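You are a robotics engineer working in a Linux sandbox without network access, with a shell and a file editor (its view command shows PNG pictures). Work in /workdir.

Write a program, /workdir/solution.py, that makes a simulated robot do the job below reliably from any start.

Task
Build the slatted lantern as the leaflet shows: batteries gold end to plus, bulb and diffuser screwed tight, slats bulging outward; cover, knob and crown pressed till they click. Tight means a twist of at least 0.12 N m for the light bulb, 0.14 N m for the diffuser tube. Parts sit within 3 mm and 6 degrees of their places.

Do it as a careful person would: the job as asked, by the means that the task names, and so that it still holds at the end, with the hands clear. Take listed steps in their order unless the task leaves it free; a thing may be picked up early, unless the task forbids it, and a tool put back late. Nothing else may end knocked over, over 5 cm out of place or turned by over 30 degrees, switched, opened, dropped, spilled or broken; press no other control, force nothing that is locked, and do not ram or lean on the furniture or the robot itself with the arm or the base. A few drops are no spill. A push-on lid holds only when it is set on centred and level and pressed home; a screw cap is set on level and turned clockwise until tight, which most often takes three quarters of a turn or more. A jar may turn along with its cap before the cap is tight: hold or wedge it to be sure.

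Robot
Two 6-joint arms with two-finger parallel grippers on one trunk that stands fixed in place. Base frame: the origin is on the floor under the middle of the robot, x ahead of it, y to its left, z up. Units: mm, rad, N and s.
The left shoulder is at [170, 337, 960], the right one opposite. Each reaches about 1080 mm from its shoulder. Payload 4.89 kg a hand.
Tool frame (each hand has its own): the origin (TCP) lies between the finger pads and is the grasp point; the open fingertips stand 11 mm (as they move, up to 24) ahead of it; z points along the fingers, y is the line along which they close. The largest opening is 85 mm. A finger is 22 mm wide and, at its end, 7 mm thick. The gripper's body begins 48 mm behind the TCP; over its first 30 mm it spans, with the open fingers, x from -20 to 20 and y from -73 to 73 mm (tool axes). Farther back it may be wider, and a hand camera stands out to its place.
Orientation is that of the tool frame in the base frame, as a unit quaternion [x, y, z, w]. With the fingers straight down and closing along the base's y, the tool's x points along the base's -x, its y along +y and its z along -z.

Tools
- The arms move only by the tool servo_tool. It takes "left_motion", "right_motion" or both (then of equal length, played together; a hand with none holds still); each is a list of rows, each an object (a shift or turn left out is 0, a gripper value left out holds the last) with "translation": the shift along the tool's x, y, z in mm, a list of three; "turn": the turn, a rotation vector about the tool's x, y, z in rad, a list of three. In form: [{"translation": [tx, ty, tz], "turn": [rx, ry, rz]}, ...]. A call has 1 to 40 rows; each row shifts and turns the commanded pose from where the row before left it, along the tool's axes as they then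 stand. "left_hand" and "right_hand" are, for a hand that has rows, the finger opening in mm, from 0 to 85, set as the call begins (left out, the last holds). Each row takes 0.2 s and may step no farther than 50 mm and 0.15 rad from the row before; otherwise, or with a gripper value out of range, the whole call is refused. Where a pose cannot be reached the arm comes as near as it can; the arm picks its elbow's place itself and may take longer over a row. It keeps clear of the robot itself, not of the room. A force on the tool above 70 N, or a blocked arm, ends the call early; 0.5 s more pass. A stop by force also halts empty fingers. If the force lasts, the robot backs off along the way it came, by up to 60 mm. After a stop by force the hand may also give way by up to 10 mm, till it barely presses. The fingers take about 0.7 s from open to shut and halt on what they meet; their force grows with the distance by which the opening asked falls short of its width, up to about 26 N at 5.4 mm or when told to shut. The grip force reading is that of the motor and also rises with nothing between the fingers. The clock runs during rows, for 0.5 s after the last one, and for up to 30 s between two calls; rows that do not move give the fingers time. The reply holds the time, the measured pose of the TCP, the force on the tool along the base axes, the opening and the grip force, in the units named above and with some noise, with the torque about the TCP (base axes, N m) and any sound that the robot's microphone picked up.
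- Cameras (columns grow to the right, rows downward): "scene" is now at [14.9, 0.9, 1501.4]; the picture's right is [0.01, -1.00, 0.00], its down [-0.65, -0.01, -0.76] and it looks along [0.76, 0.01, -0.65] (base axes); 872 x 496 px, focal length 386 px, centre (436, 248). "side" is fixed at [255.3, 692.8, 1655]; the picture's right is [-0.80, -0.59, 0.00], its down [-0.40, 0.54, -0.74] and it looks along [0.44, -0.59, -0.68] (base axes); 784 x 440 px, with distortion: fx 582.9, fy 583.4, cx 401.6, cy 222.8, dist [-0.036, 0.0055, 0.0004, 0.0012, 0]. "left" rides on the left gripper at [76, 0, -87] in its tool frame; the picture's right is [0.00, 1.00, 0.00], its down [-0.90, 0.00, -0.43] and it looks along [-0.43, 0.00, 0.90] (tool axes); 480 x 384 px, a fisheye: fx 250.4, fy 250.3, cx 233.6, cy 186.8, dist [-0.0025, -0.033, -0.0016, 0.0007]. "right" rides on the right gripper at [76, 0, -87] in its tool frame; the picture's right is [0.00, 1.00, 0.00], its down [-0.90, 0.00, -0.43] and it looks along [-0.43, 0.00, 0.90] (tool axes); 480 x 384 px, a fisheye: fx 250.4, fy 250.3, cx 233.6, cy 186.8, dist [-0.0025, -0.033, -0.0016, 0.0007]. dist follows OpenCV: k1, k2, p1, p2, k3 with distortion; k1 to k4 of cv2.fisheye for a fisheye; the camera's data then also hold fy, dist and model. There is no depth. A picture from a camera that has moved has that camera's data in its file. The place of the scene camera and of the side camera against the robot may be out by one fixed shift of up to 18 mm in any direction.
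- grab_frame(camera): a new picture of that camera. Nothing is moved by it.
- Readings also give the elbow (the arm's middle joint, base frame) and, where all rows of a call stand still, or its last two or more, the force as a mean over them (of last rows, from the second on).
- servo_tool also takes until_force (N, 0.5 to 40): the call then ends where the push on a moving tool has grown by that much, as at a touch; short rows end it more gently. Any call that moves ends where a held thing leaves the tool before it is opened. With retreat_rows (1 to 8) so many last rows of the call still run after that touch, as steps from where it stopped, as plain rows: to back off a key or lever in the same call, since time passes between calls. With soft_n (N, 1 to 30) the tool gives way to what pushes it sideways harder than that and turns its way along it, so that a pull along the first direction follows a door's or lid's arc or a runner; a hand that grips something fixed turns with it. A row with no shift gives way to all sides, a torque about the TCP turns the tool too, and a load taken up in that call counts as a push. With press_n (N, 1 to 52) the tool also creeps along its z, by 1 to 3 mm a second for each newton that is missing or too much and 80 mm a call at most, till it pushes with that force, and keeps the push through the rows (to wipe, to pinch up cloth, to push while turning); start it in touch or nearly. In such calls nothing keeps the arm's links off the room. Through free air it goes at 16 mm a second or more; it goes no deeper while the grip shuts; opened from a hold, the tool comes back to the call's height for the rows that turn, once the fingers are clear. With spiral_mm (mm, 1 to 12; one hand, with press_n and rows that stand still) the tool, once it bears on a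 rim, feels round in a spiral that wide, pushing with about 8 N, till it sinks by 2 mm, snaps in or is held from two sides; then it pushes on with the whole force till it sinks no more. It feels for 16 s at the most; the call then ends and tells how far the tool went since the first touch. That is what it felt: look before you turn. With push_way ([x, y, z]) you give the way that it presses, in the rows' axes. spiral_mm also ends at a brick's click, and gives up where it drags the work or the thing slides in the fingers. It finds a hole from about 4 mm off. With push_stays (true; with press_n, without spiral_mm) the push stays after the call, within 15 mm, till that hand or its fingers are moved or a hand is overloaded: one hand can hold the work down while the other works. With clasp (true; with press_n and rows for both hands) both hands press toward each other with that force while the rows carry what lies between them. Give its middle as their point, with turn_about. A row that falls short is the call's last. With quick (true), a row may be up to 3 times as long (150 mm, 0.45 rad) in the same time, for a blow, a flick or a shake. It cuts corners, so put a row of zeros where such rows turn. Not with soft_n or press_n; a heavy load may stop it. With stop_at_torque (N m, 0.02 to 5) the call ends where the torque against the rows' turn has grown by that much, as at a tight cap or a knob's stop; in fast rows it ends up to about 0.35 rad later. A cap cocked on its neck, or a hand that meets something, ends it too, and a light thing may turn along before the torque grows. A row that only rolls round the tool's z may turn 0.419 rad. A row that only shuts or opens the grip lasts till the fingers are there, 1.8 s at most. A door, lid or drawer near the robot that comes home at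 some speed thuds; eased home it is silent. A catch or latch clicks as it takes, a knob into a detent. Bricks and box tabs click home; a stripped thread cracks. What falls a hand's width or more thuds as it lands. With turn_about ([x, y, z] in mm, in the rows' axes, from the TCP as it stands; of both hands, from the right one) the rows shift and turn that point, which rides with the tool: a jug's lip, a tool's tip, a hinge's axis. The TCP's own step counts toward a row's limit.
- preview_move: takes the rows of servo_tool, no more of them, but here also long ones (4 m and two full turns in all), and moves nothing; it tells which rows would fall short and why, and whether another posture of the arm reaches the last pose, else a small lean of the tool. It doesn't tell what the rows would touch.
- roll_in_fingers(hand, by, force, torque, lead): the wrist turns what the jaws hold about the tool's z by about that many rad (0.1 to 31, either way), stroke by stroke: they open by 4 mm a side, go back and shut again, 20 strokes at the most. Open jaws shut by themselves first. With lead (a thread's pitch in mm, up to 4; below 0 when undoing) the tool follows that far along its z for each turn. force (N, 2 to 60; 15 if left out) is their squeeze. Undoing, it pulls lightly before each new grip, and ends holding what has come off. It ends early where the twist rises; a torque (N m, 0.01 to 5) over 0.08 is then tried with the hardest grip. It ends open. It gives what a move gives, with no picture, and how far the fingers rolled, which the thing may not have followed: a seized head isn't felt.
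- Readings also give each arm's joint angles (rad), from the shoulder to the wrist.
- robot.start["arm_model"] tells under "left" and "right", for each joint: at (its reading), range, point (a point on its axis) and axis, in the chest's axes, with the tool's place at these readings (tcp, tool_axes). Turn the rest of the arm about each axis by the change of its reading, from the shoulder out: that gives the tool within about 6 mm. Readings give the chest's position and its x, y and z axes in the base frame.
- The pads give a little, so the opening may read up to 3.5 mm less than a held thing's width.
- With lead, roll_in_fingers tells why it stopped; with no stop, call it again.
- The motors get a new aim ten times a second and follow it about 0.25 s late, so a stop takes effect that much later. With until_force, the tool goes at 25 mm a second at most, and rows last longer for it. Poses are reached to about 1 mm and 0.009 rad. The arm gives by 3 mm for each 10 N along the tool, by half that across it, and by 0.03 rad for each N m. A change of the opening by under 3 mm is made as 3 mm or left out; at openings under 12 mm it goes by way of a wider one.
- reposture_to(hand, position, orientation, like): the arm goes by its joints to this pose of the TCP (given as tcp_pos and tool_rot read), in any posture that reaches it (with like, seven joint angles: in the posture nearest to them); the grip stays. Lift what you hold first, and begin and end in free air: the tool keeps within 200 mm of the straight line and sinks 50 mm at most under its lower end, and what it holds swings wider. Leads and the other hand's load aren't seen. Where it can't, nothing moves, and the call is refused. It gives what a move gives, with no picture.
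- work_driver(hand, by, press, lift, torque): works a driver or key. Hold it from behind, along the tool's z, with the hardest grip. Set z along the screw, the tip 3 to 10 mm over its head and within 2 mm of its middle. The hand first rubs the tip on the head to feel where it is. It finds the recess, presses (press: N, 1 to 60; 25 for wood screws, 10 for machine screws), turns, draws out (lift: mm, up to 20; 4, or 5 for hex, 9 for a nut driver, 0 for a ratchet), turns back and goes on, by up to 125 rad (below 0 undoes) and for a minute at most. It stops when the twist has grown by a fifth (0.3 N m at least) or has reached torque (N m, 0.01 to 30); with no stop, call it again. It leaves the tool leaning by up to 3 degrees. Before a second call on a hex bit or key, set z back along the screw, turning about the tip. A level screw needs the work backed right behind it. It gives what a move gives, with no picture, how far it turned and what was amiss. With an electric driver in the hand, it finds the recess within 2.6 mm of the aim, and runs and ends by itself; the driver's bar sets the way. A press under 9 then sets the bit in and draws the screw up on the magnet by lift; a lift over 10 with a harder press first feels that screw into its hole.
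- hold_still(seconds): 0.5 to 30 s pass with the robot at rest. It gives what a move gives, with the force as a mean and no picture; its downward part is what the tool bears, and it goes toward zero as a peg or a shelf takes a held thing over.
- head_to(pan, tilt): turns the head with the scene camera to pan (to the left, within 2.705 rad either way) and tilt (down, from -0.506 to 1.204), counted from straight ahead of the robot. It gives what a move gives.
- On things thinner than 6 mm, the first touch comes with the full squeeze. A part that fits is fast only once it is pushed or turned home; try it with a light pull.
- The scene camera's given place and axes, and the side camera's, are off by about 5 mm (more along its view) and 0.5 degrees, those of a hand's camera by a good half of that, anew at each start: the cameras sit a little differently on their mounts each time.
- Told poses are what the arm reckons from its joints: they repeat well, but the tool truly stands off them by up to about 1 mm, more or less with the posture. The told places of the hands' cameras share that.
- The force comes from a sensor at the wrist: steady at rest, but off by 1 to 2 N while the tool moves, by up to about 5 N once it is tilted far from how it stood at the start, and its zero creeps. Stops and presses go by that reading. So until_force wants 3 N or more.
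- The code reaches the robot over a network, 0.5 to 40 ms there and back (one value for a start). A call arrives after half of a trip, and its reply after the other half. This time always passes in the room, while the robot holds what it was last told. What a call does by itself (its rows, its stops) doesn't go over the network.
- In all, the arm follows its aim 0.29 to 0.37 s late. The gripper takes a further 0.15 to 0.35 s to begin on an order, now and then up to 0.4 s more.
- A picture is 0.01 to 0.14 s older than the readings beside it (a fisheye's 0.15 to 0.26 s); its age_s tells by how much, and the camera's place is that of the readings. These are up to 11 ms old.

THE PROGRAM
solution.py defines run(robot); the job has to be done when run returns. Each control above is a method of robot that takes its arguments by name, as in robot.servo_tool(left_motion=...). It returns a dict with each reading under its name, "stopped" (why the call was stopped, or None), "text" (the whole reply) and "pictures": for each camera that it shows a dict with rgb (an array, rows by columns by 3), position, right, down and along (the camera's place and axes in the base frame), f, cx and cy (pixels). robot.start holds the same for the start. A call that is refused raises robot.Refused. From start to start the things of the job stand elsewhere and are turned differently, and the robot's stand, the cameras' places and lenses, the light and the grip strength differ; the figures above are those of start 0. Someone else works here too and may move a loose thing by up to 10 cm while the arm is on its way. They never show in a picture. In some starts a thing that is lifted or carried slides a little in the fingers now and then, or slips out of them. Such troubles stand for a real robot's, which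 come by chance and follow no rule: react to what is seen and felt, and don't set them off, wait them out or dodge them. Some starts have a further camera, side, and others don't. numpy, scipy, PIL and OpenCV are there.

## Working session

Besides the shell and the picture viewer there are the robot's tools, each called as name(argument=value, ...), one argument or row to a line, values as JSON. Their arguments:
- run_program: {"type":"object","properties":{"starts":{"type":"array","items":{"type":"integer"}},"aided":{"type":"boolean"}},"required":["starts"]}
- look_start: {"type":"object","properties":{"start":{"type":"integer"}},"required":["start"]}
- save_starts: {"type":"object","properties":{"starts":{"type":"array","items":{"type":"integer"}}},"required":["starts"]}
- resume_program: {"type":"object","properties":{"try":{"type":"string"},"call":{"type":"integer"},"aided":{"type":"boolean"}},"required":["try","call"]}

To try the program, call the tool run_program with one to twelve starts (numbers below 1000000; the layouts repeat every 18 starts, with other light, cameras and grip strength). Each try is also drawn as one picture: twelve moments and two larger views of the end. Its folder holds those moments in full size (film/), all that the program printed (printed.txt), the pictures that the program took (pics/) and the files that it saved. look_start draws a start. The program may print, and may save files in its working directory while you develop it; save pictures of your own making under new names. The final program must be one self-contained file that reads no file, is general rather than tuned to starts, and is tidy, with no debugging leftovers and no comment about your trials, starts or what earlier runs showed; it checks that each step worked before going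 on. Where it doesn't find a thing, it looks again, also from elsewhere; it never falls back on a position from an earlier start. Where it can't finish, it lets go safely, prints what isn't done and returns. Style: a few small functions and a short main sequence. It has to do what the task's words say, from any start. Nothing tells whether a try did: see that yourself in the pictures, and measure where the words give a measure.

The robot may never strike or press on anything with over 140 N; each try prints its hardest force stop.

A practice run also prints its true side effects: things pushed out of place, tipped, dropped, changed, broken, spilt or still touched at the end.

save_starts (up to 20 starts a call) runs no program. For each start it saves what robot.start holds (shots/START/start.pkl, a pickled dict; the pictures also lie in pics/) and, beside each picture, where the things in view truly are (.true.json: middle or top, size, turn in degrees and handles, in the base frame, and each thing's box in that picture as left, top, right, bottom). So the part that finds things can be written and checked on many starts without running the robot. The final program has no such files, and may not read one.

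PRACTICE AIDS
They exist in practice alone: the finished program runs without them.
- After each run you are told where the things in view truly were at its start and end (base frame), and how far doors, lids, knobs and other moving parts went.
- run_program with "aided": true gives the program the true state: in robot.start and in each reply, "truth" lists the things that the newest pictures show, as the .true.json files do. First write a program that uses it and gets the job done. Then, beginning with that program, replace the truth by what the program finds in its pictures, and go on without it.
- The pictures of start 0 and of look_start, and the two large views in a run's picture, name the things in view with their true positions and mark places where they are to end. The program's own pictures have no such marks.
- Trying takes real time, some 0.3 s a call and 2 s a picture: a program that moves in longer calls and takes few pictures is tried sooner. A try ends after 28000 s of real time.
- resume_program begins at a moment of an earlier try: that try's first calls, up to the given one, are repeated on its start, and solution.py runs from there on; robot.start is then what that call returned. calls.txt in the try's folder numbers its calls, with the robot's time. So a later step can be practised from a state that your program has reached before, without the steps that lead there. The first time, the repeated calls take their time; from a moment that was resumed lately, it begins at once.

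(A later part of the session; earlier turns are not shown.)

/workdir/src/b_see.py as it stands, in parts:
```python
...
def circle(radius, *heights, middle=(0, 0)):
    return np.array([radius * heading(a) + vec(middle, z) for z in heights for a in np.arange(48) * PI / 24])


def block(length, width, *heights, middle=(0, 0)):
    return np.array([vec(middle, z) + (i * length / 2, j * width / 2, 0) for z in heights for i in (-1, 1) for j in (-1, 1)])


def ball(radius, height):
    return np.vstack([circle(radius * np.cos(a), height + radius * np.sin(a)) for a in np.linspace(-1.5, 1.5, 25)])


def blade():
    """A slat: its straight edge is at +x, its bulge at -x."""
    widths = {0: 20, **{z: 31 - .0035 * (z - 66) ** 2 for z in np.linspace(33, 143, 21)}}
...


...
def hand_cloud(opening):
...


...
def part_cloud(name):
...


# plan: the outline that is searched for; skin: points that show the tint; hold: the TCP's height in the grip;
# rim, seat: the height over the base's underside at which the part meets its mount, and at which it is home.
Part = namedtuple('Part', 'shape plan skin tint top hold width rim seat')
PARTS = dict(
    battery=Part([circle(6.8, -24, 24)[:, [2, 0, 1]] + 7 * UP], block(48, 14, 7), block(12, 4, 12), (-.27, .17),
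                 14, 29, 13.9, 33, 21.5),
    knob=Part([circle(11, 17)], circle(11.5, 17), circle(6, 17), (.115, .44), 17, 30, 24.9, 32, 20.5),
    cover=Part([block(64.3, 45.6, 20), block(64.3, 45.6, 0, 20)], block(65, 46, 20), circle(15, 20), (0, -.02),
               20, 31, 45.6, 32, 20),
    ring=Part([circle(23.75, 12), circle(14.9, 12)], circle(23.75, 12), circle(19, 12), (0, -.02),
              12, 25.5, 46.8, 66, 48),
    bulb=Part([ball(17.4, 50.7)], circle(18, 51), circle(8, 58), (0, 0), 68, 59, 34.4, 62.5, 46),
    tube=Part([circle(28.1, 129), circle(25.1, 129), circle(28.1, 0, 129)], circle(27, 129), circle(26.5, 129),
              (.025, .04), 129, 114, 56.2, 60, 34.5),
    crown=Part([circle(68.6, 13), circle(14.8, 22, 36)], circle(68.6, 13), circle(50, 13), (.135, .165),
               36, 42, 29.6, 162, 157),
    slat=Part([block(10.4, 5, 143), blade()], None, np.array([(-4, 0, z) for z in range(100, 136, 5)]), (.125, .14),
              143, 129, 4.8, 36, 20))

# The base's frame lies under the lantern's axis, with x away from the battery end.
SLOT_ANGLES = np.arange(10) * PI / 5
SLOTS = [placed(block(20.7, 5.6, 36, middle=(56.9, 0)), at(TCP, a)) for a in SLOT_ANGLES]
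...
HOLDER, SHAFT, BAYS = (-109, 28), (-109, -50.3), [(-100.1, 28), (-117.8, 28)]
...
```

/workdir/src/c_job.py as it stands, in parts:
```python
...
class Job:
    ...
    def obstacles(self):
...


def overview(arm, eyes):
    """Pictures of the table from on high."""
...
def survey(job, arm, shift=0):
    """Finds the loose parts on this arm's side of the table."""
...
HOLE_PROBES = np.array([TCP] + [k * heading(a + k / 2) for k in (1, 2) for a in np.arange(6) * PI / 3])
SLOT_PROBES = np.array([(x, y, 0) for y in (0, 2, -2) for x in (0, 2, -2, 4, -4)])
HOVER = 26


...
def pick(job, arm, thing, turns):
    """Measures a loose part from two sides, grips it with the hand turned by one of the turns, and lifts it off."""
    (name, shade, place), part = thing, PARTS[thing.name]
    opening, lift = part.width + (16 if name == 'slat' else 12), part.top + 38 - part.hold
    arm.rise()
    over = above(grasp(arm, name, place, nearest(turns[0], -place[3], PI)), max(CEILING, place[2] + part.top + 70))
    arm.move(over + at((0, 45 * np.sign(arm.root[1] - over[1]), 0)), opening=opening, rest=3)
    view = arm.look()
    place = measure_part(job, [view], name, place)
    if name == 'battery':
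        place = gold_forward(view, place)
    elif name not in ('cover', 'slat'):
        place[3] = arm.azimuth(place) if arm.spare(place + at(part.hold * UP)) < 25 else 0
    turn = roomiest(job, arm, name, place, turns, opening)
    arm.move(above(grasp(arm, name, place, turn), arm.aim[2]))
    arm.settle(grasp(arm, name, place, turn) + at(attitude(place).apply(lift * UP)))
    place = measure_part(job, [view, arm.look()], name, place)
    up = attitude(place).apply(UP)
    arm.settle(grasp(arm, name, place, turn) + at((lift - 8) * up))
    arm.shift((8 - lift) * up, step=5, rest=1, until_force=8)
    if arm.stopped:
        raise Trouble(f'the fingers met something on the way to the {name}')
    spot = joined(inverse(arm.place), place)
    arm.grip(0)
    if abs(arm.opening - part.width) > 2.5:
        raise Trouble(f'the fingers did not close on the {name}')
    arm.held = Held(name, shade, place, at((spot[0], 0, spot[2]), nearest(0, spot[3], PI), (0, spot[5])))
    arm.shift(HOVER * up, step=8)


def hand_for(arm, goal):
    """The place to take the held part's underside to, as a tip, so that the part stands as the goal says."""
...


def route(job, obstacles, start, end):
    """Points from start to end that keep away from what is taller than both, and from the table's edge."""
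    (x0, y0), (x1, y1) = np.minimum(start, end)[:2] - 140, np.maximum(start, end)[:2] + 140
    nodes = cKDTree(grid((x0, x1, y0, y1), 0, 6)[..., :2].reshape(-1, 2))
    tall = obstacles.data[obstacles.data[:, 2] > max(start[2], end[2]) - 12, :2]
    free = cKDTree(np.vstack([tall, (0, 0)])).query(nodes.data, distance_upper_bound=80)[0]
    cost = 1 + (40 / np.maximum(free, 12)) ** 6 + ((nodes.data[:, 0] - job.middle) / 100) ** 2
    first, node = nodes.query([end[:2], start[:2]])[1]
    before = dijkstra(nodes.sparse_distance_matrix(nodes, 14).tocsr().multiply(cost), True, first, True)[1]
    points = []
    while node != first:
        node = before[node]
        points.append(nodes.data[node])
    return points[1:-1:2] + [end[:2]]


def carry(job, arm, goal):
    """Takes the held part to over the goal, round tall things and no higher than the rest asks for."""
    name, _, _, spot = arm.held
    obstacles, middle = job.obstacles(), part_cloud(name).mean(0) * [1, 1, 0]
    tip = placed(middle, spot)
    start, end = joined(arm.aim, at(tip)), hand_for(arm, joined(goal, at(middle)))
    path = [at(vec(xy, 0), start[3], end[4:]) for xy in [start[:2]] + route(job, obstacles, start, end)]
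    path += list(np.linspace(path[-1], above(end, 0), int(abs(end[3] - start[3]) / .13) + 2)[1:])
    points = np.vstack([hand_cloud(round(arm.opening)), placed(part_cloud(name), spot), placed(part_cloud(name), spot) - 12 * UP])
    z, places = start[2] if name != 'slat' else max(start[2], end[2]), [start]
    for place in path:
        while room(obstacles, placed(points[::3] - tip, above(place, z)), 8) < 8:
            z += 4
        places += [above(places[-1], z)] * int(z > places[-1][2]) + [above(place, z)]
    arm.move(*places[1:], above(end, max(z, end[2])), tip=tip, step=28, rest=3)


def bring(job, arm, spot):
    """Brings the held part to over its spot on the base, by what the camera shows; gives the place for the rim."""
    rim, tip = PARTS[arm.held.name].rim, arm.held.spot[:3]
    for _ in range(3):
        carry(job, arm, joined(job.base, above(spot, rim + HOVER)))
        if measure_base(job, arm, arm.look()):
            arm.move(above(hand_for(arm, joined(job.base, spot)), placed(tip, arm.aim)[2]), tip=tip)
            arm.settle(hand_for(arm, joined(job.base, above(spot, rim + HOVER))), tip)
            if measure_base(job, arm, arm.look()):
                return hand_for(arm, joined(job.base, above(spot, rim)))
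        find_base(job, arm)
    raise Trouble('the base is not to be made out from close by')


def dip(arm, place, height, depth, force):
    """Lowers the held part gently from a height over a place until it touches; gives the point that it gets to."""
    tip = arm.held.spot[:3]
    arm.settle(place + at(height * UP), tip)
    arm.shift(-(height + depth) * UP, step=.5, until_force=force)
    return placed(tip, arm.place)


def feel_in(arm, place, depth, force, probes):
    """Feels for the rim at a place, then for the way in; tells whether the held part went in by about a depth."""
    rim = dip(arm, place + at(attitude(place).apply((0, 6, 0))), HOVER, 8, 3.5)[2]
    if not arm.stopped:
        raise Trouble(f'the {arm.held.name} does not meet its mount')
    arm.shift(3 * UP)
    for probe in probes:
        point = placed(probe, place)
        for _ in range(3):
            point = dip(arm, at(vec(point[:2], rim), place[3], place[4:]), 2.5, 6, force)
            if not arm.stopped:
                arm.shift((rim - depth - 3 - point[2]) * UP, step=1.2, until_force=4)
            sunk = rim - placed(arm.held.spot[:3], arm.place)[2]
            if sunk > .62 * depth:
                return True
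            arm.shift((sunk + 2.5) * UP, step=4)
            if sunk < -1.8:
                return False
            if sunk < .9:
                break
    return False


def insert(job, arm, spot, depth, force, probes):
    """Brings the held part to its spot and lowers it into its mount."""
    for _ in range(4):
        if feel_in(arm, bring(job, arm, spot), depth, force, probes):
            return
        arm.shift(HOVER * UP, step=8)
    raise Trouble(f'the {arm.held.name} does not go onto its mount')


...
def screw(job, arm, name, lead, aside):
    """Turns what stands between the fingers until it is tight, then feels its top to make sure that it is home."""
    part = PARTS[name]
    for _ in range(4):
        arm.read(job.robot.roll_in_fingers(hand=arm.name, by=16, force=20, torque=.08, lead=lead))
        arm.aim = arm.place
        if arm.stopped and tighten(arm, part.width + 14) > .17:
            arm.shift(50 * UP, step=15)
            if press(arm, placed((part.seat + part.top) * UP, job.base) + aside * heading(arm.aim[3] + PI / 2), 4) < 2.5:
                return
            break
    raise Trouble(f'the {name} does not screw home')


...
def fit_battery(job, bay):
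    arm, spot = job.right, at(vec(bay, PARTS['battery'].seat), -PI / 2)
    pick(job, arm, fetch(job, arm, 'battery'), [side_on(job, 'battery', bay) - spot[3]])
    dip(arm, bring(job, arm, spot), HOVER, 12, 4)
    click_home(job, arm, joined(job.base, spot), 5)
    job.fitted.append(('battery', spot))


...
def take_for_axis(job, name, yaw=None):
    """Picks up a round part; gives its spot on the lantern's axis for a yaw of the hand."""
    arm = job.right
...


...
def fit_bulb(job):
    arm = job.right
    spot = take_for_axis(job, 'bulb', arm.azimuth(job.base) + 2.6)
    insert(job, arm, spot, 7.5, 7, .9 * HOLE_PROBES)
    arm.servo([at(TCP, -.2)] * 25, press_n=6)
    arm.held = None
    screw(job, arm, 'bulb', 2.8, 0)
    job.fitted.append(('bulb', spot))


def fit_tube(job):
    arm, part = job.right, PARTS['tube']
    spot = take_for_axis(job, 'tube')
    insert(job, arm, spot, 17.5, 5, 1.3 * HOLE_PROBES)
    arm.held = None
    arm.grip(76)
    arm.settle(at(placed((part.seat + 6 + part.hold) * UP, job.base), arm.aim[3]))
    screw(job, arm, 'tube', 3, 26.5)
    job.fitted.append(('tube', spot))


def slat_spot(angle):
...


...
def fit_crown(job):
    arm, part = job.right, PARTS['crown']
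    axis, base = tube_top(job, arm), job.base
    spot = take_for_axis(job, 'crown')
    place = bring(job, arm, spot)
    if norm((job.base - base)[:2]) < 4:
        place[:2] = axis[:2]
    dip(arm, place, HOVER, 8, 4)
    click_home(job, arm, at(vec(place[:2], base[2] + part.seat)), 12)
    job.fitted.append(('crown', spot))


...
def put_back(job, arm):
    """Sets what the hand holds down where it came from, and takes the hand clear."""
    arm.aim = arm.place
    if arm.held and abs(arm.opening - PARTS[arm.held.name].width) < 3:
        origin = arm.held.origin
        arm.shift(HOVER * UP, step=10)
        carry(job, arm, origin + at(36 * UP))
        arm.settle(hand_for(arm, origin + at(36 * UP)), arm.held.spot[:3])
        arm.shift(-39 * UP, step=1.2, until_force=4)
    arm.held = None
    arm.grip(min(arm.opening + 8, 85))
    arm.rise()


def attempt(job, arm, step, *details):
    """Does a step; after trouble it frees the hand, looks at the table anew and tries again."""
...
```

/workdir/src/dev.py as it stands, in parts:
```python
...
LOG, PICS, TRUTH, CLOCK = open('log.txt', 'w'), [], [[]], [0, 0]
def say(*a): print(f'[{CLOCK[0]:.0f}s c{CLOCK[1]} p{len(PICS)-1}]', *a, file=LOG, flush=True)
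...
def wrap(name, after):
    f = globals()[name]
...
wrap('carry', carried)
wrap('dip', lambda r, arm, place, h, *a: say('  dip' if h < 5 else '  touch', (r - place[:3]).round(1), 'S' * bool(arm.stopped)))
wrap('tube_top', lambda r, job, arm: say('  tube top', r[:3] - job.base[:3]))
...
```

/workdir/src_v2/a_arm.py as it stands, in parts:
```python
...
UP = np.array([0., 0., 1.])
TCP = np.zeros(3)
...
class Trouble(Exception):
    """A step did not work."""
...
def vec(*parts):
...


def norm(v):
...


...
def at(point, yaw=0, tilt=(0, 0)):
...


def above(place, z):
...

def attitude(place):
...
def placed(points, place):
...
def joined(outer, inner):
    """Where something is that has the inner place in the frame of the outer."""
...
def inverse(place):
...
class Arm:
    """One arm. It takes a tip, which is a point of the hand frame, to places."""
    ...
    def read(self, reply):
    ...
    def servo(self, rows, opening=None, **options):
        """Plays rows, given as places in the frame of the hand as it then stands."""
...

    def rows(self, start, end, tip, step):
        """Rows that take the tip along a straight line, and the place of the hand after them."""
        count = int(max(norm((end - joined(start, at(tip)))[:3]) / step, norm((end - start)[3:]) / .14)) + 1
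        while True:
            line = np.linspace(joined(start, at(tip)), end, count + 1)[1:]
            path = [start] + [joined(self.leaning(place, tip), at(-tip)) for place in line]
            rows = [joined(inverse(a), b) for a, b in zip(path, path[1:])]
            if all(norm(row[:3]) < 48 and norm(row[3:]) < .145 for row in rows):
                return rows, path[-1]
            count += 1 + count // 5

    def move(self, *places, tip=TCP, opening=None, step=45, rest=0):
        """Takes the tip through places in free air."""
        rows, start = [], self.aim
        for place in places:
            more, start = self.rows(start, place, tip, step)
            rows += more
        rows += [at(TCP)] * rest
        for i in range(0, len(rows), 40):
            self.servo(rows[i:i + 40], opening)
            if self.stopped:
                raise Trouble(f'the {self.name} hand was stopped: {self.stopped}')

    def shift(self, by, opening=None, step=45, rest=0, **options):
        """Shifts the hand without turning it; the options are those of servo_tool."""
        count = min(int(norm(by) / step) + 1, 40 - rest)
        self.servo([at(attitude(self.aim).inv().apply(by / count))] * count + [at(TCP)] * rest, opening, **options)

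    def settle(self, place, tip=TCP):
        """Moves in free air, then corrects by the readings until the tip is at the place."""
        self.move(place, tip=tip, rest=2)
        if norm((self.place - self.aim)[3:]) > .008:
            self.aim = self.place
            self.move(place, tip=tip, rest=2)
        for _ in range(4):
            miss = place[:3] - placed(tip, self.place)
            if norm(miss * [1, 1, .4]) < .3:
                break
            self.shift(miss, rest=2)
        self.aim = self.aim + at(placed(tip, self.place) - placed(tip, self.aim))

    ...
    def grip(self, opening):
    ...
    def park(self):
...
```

View /workdir/v/a.png

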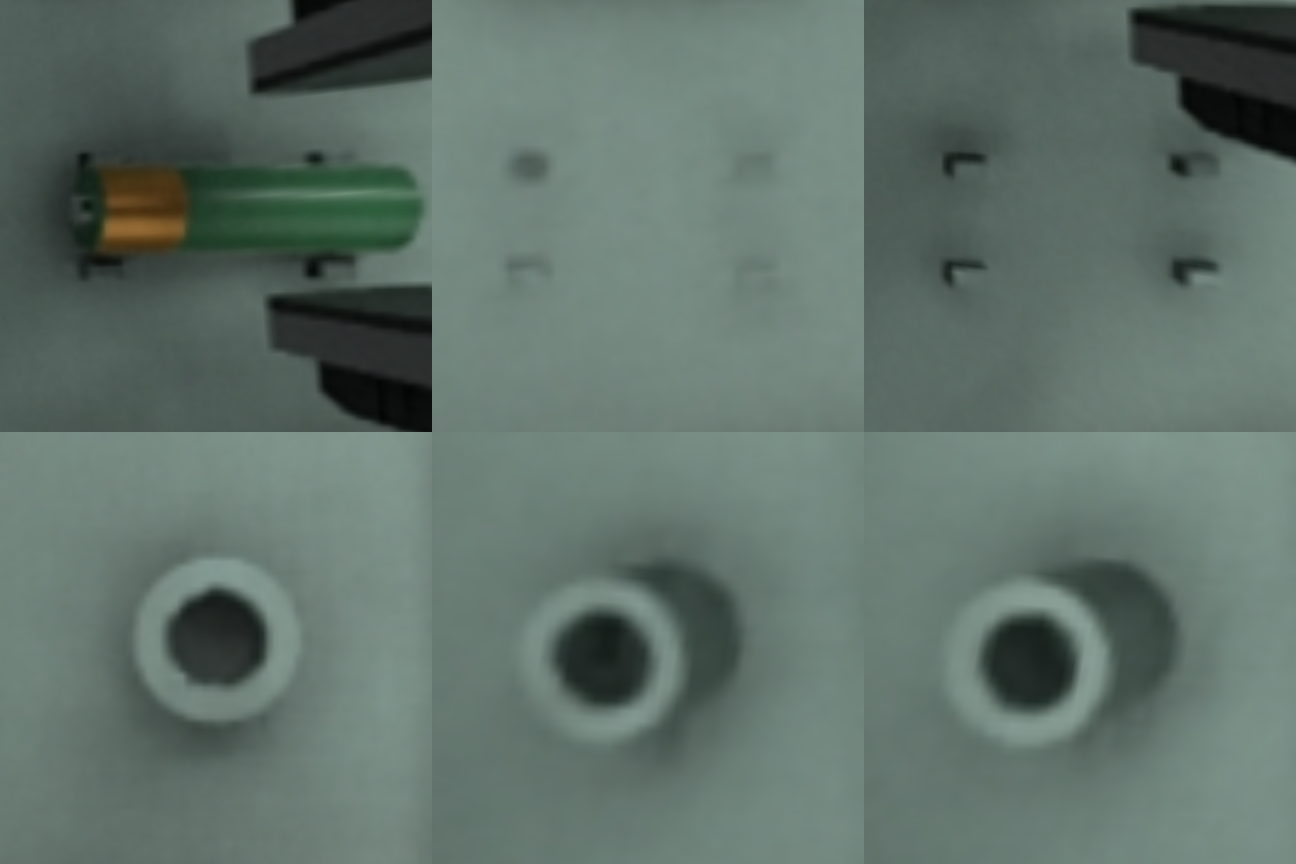

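```bash
cd /workdir && python3 - <<'E'
p='/workdir/src/b_see.py'; s=open(p).read()
old=s[s.index('# plan: the outline'):s.index("# The base's frame lies")]
new='''# plan: the outline that is searched for; skin: points that show the tint; hold: the TCP's height in the grip;
# hover: the room left under the part, should it slide down in the fingers;
# rim, seat: the height over the base's underside at which the part meets its mount, and at which it is home.
Part = namedtuple('Part', 'shape plan skin tint top hold width hover rim seat')
PARTS = dict(
    battery=Part([circle(6.8, -24, 24)[:, [2, 0, 1]] + 7 * UP], block(48, 14, 7), block(12, 4, 12), (-.27, .17),
                 14, 26, 13.9, 24, 33, 21.5),
    knob=Part([circle(11, 17)], circle(11.5, 17), circle(6, 17), (.115, .44), 17, 26, 24.9, 24, 32, 20.5),
    cover=Part([block(64.3, 45.6, 20), block(64.3, 45.6, 0, 20)], block(65, 46, 20), circle(15, 20), (0, -.02),
               20, 27, 45.6, 24, 32, 20),
    ring=Part([circle(23.75, 12), circle(14.9, 12)], circle(23.75, 12), circle(19, 12), (0, -.02),
              12, 23.5, 46.8, 24, 66, 48),
    bulb=Part([ball(17.4, 50.7)], circle(18, 51), circle(8, 58), (0, 0), 68, 48, 34.4, 30, 62.5, 46),
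    tube=Part([circle(28.1, 129), circle(25.1, 129), circle(28.1, 0, 129)], circle(27, 129), circle(26.5, 129),
              (.025, .04), 129, 110, 56.2, 40, 60, 34.5),
    crown=Part([circle(68.6, 13), circle(14.8, 22, 36)], circle(68.6, 13), circle(50, 13), (.135, .165),
               36, 42, 29.6, 24, 162, 157),
    slat=Part([block(10.4, 5, 143), blade()], None, np.array([(-4, 0, z) for z in range(100, 136, 5)]), (.125, .14),
              143, 129, 4.8, 40, 36, 20))

'''
s=s.replace(old,new); open(p,'w').write(s)

p='/workdir/src/a_arm.py'; s=open(p).read()
old=s[s.index('    def shift(self'):s.index('    def settle')]
new='''    def shift(self, by, opening=None, step=45, rest=0, **options):
        """Shifts the hand without turning it; the options are those of servo_tool."""
        count = int(norm(by) / step) + 1
        self.play([at(attitude(self.aim).inv().apply(by / count))] * count + [at(TCP)] * rest, opening, **options)

'''
s=s.replace(old,new)
s=s.replace('''        rows += [at(TCP)] * rest
        for i in range(0, len(rows), 40):
            self.servo(rows[i:i + 40], opening)
            if self.stopped:
                raise Trouble(f'the {self.name} hand was stopped: {self.stopped}')
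''','''        self.play(rows + [at(TCP)] * rest, opening)
        if self.stopped:
            raise Trouble(f'the {self.name} hand was stopped: {self.stopped}')
''')
s=s.replace('''    def rows(self, start''','''    def play(self, rows, opening=None, **options):
        """Plays any number of rows, until something stops them."""
        for i in range(0, len(rows), 40):
            self.servo(rows[i:i + 40], opening, **options)
            if self.stopped:
                return

    def rows(self, start''')
open(p,'w').write(s)

p='/workdir/src/c_job.py'; s=open(p).read()
def rep(a,b,n=1):
    global s
    assert s.count(a)>=1,a
    s=s.replace(a,b)
rep("HOVER = 26\n","")
rep("for x in (0, 2, -2, 4, -4)])","for x in (0, 2, -2, 4, -4, 6, -6)])")
rep("""    arm.shift((8 - lift) * up, step=5, rest=1, until_force=8)
    if arm.stopped:
        raise Trouble(f'the fingers met something on the way to the {name}')
    spot = joined(inverse(arm.place), place)
""","""    arm.shift((8 - lift) * up, step=5, rest=1, until_force=8)
    spot = joined(inverse(arm.place), place)
    if spot[2] < -part.hold - 3:
        raise Trouble(f'the fingers met something on the way to the {name}')
""")
rep("arm.shift(HOVER * up, step=8)","arm.shift(part.hover * up, step=8)")
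rep("""    points = np.vstack([hand_cloud(round(arm.opening)), placed(part_cloud(name), spot), placed(part_cloud(name), spot) - 12 * UP])
""","""    points = placed(part_cloud(name), spot)
    points = np.vstack([hand_cloud(round(arm.opening)), points, points - (PARTS[name].hover - 12) * UP])
""")
rep("tall = obstacles.data[obstacles.data[:, 2] > max(start[2], end[2]) - 12, :2]","tall = obstacles.data[obstacles.data[:, 2] > max(start[2], end[2]) - 20, :2]")
rep("""    rim, tip = PARTS[arm.held.name].rim, arm.held.spot[:3]
    for _ in range(3):
        carry(job, arm, joined(job.base, above(spot, rim + HOVER)))
""","""    part, tip = PARTS[arm.held.name], arm.held.spot[:3]
    over = above(spot, part.rim + part.hover)
    for _ in range(3):
        carry(job, arm, joined(job.base, over))
""")
rep("arm.settle(hand_for(arm, joined(job.base, above(spot, rim + HOVER))), tip)","arm.settle(hand_for(arm, joined(job.base, over)), tip)")
rep("return hand_for(arm, joined(job.base, above(spot, rim)))","return hand_for(arm, joined(job.base, above(spot, part.rim)))")
rep('''def dip(arm, place, height, depth, force):
    """Lowers the held part gently from a height over a place until it touches; gives the point that it gets to."""
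    tip = arm.held.spot[:3]
    arm.settle(place + at(height * UP), tip)
    arm.shift(-(height + depth) * UP, step=.5, until_force=force)
''','''def dip(arm, place, depth, force, height=None):
    """Lowers the held part gently from a height over a place until it touches; gives the point that it gets to."""
    tip, height = arm.held.spot[:3], height or PARTS[arm.held.name].hover
    arm.settle(place + at(height * UP), tip)
    arm.shift(-(height + depth) * UP, step=.5 if height < 5 else .8, until_force=force)
''')
rep("(0, 6, 0))), HOVER, 8, 3.5)[2]","(0, 6, 0))), 8, 3.5)[2]")
rep("place[3], place[4:]), 2.5, 6, force)","place[3], place[4:]), 6, force, 2.5)")
rep("        arm.shift(HOVER * UP, step=8)\n    raise Trouble(f'the {arm.held.name} does not go onto","        arm.shift(10 * UP, step=8)\n    raise Trouble(f'the {arm.held.name} does not go onto")
rep("dip(arm, bring(job, arm, spot), HOVER, 12, 4)","dip(arm, bring(job, arm, spot), 12, 4)")
rep("dip(arm, place, HOVER, 8, 4)","dip(arm, place, 8, 4)")
rep("        arm.shift(HOVER * UP, step=10)\n        carry","        arm.shift(24 * UP, step=10)\n        carry")
rep('''    part = PARTS[name]
    for _ in range(4):
        arm.read(job.robot.roll''','''    part, arm.held = PARTS[name], None
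    arm.grip(part.width + 20)
    arm.settle(at(placed((part.seat + 6 + part.hold) * UP, job.base), arm.aim[3]))
    for _ in range(4):
        arm.read(job.robot.roll''')
rep('"""Turns what stands between the fingers until it is tight, then feels','"""Takes a new grip on the held part and turns it until it is tight, then feels')
rep("""    arm.held = None
    screw(job, arm, 'bulb', 2.8, 0)""","""    screw(job, arm, 'bulb', 2.8, 0)""")
rep("""    arm, part = job.right, PARTS['tube']
    spot = take_for_axis(job, 'tube')""","""    arm, spot = job.right, take_for_axis(job, 'tube')""")
rep("""    arm.held = None
    arm.grip(76)
    arm.settle(at(placed((part.seat + 6 + part.hold) * UP, job.base), arm.aim[3]))
    screw(job, arm, 'tube', 3, 26.5)""","""    screw(job, arm, 'tube', 3, 26.5)""")
open(p,'w').write(s)
p='/workdir/src/dev.py'; s=open(p).read()
rep("wrap('dip', lambda r, arm, place, h, *a: say('  dip' if h < 5 else '  touch'","wrap('dip', lambda r, arm, place, d, f, h=9: say('  dip' if h < 5 else '  touch'")
open(p,'w').write(s)
E
grep -n HOVER src/*.py
cat > src/drop.py <<'E'

# ---- drop helper (practice only): lets the held part fall at a random point of its way
RNG = [None]; DROP = [0]
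_play = Arm.play
def play(s, rows, opening=None, **options):
    if DROP[0] and s.held and any(f.name == 'bring' for f in traceback.extract_stack()) and len(rows) > 8:
        DROP[0] = 0
        moving = [i for i, r in enumerate(rows) if norm(r[:3]) > 4]
        k = max(1, moving[int(RNG[0].random() ** 1.2 * len(moving))] - 2); held = s.held
        _play(s, rows[:k]); s.held = None
        s.servo(rows[k:k + 4], s.opening + 12); s.servo([at(TCP)] * 3)
        say('DROPPED', held.name, 'near', s.place[:3]); s.grip(0); s.held = held
        raise Trouble(f'the {held.name} slipped out of the fingers')
    _play(s, rows, opening, **options)
Arm.play = play
def seed(job): RNG[0] = np.random.default_rng(int(job.robot.start['pictures']['left']['rgb'].sum()))
E
cat > src/expA.py <<'E'

def fall(job, arm, name, step, *details):
    DROP[0] = 1
    try: step(job, *details)
    except Trouble as t: say('!!', t)
    DROP[0] = 0
    put_back(job, arm)
    x, y = placed((-28, 0, 0), job.home)[:2]
    overview(arm, [(x - 190, y + arm.side * a) for a in (70, 240, 400)] + [(x - 60, y + arm.side * a) for a in (330, 160, 0)][:3 if name == 'slat' else 0])
    say('PICS', name, len(PICS))
def build(job):
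    seed(job); r = RNG[0]; right, left = job.right, job.left
    right.park(); attempt(job, left, calibrate, left); job.home = job.base; survey(job, left); left.park()
    attempt(job, right, calibrate, right); survey(job, right)
    xs = [thing.place[0] for thing in job.loose]; job.front, job.middle = min(xs), np.mean(xs)
    attempt(job, right, draw_near, [(right, at(vec(xy, 85))) for xy in BAYS + [SHAFT]])
    if r.random() < .5:
        for bay in BAYS: attempt(job, right, fit_battery, bay)
    else: fall(job, right, 'battery', fit_battery, BAYS[0])
    fall(job, right, 'knob', fit_cap, 'knob', SHAFT)
    fall(job, right, 'cover', fit_cap, 'cover', HOLDER)
    attempt(job, right, draw_near, [(right, at(228 * UP))] + [(left, slat_spot(a) + at(169 * UP)) for a in SLOT_ANGLES])
    kind = r.random()
    if kind < .33:
        for n, step in (('ring', fit_ring), ('bulb', fit_bulb), ('tube', fit_tube)): fall(job, right, n, step)
    else:
        attempt(job, right, fit_ring)
        fall(job, right, 'bulb', fit_bulb) if kind < .66 else attempt(job, right, fit_bulb)
        attempt(job, right, fit_tube)
    right.park()
    angles = list(r.permutation(SLOT_ANGLES[0::2]))
    for _ in range(r.integers(0, 3)): attempt(job, left, fit_slat, 'pale', angles.pop())
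    fall(job, left, 'slat', fit_slat, 'pale', angles.pop())
    fall(job, left, 'slat', fit_slat, 'dark', r.choice(SLOT_ANGLES[1::2]))
    left.park()
E
cat > mk.sh <<'E'
#!/bin/sh
# mk.sh [final | extra files in src]
cd /workdir; cat src/a_arm.py src/b_see.py src/c_job.py > solution.py
[ "$1" = final ] || { cat src/dev.py >> solution.py; for f in "$@"; do cat src/$f.py >> solution.py; done; }
python3 -m py_compile solution.py
E
./mk.sh drop expA
```

```text
(no output)
```

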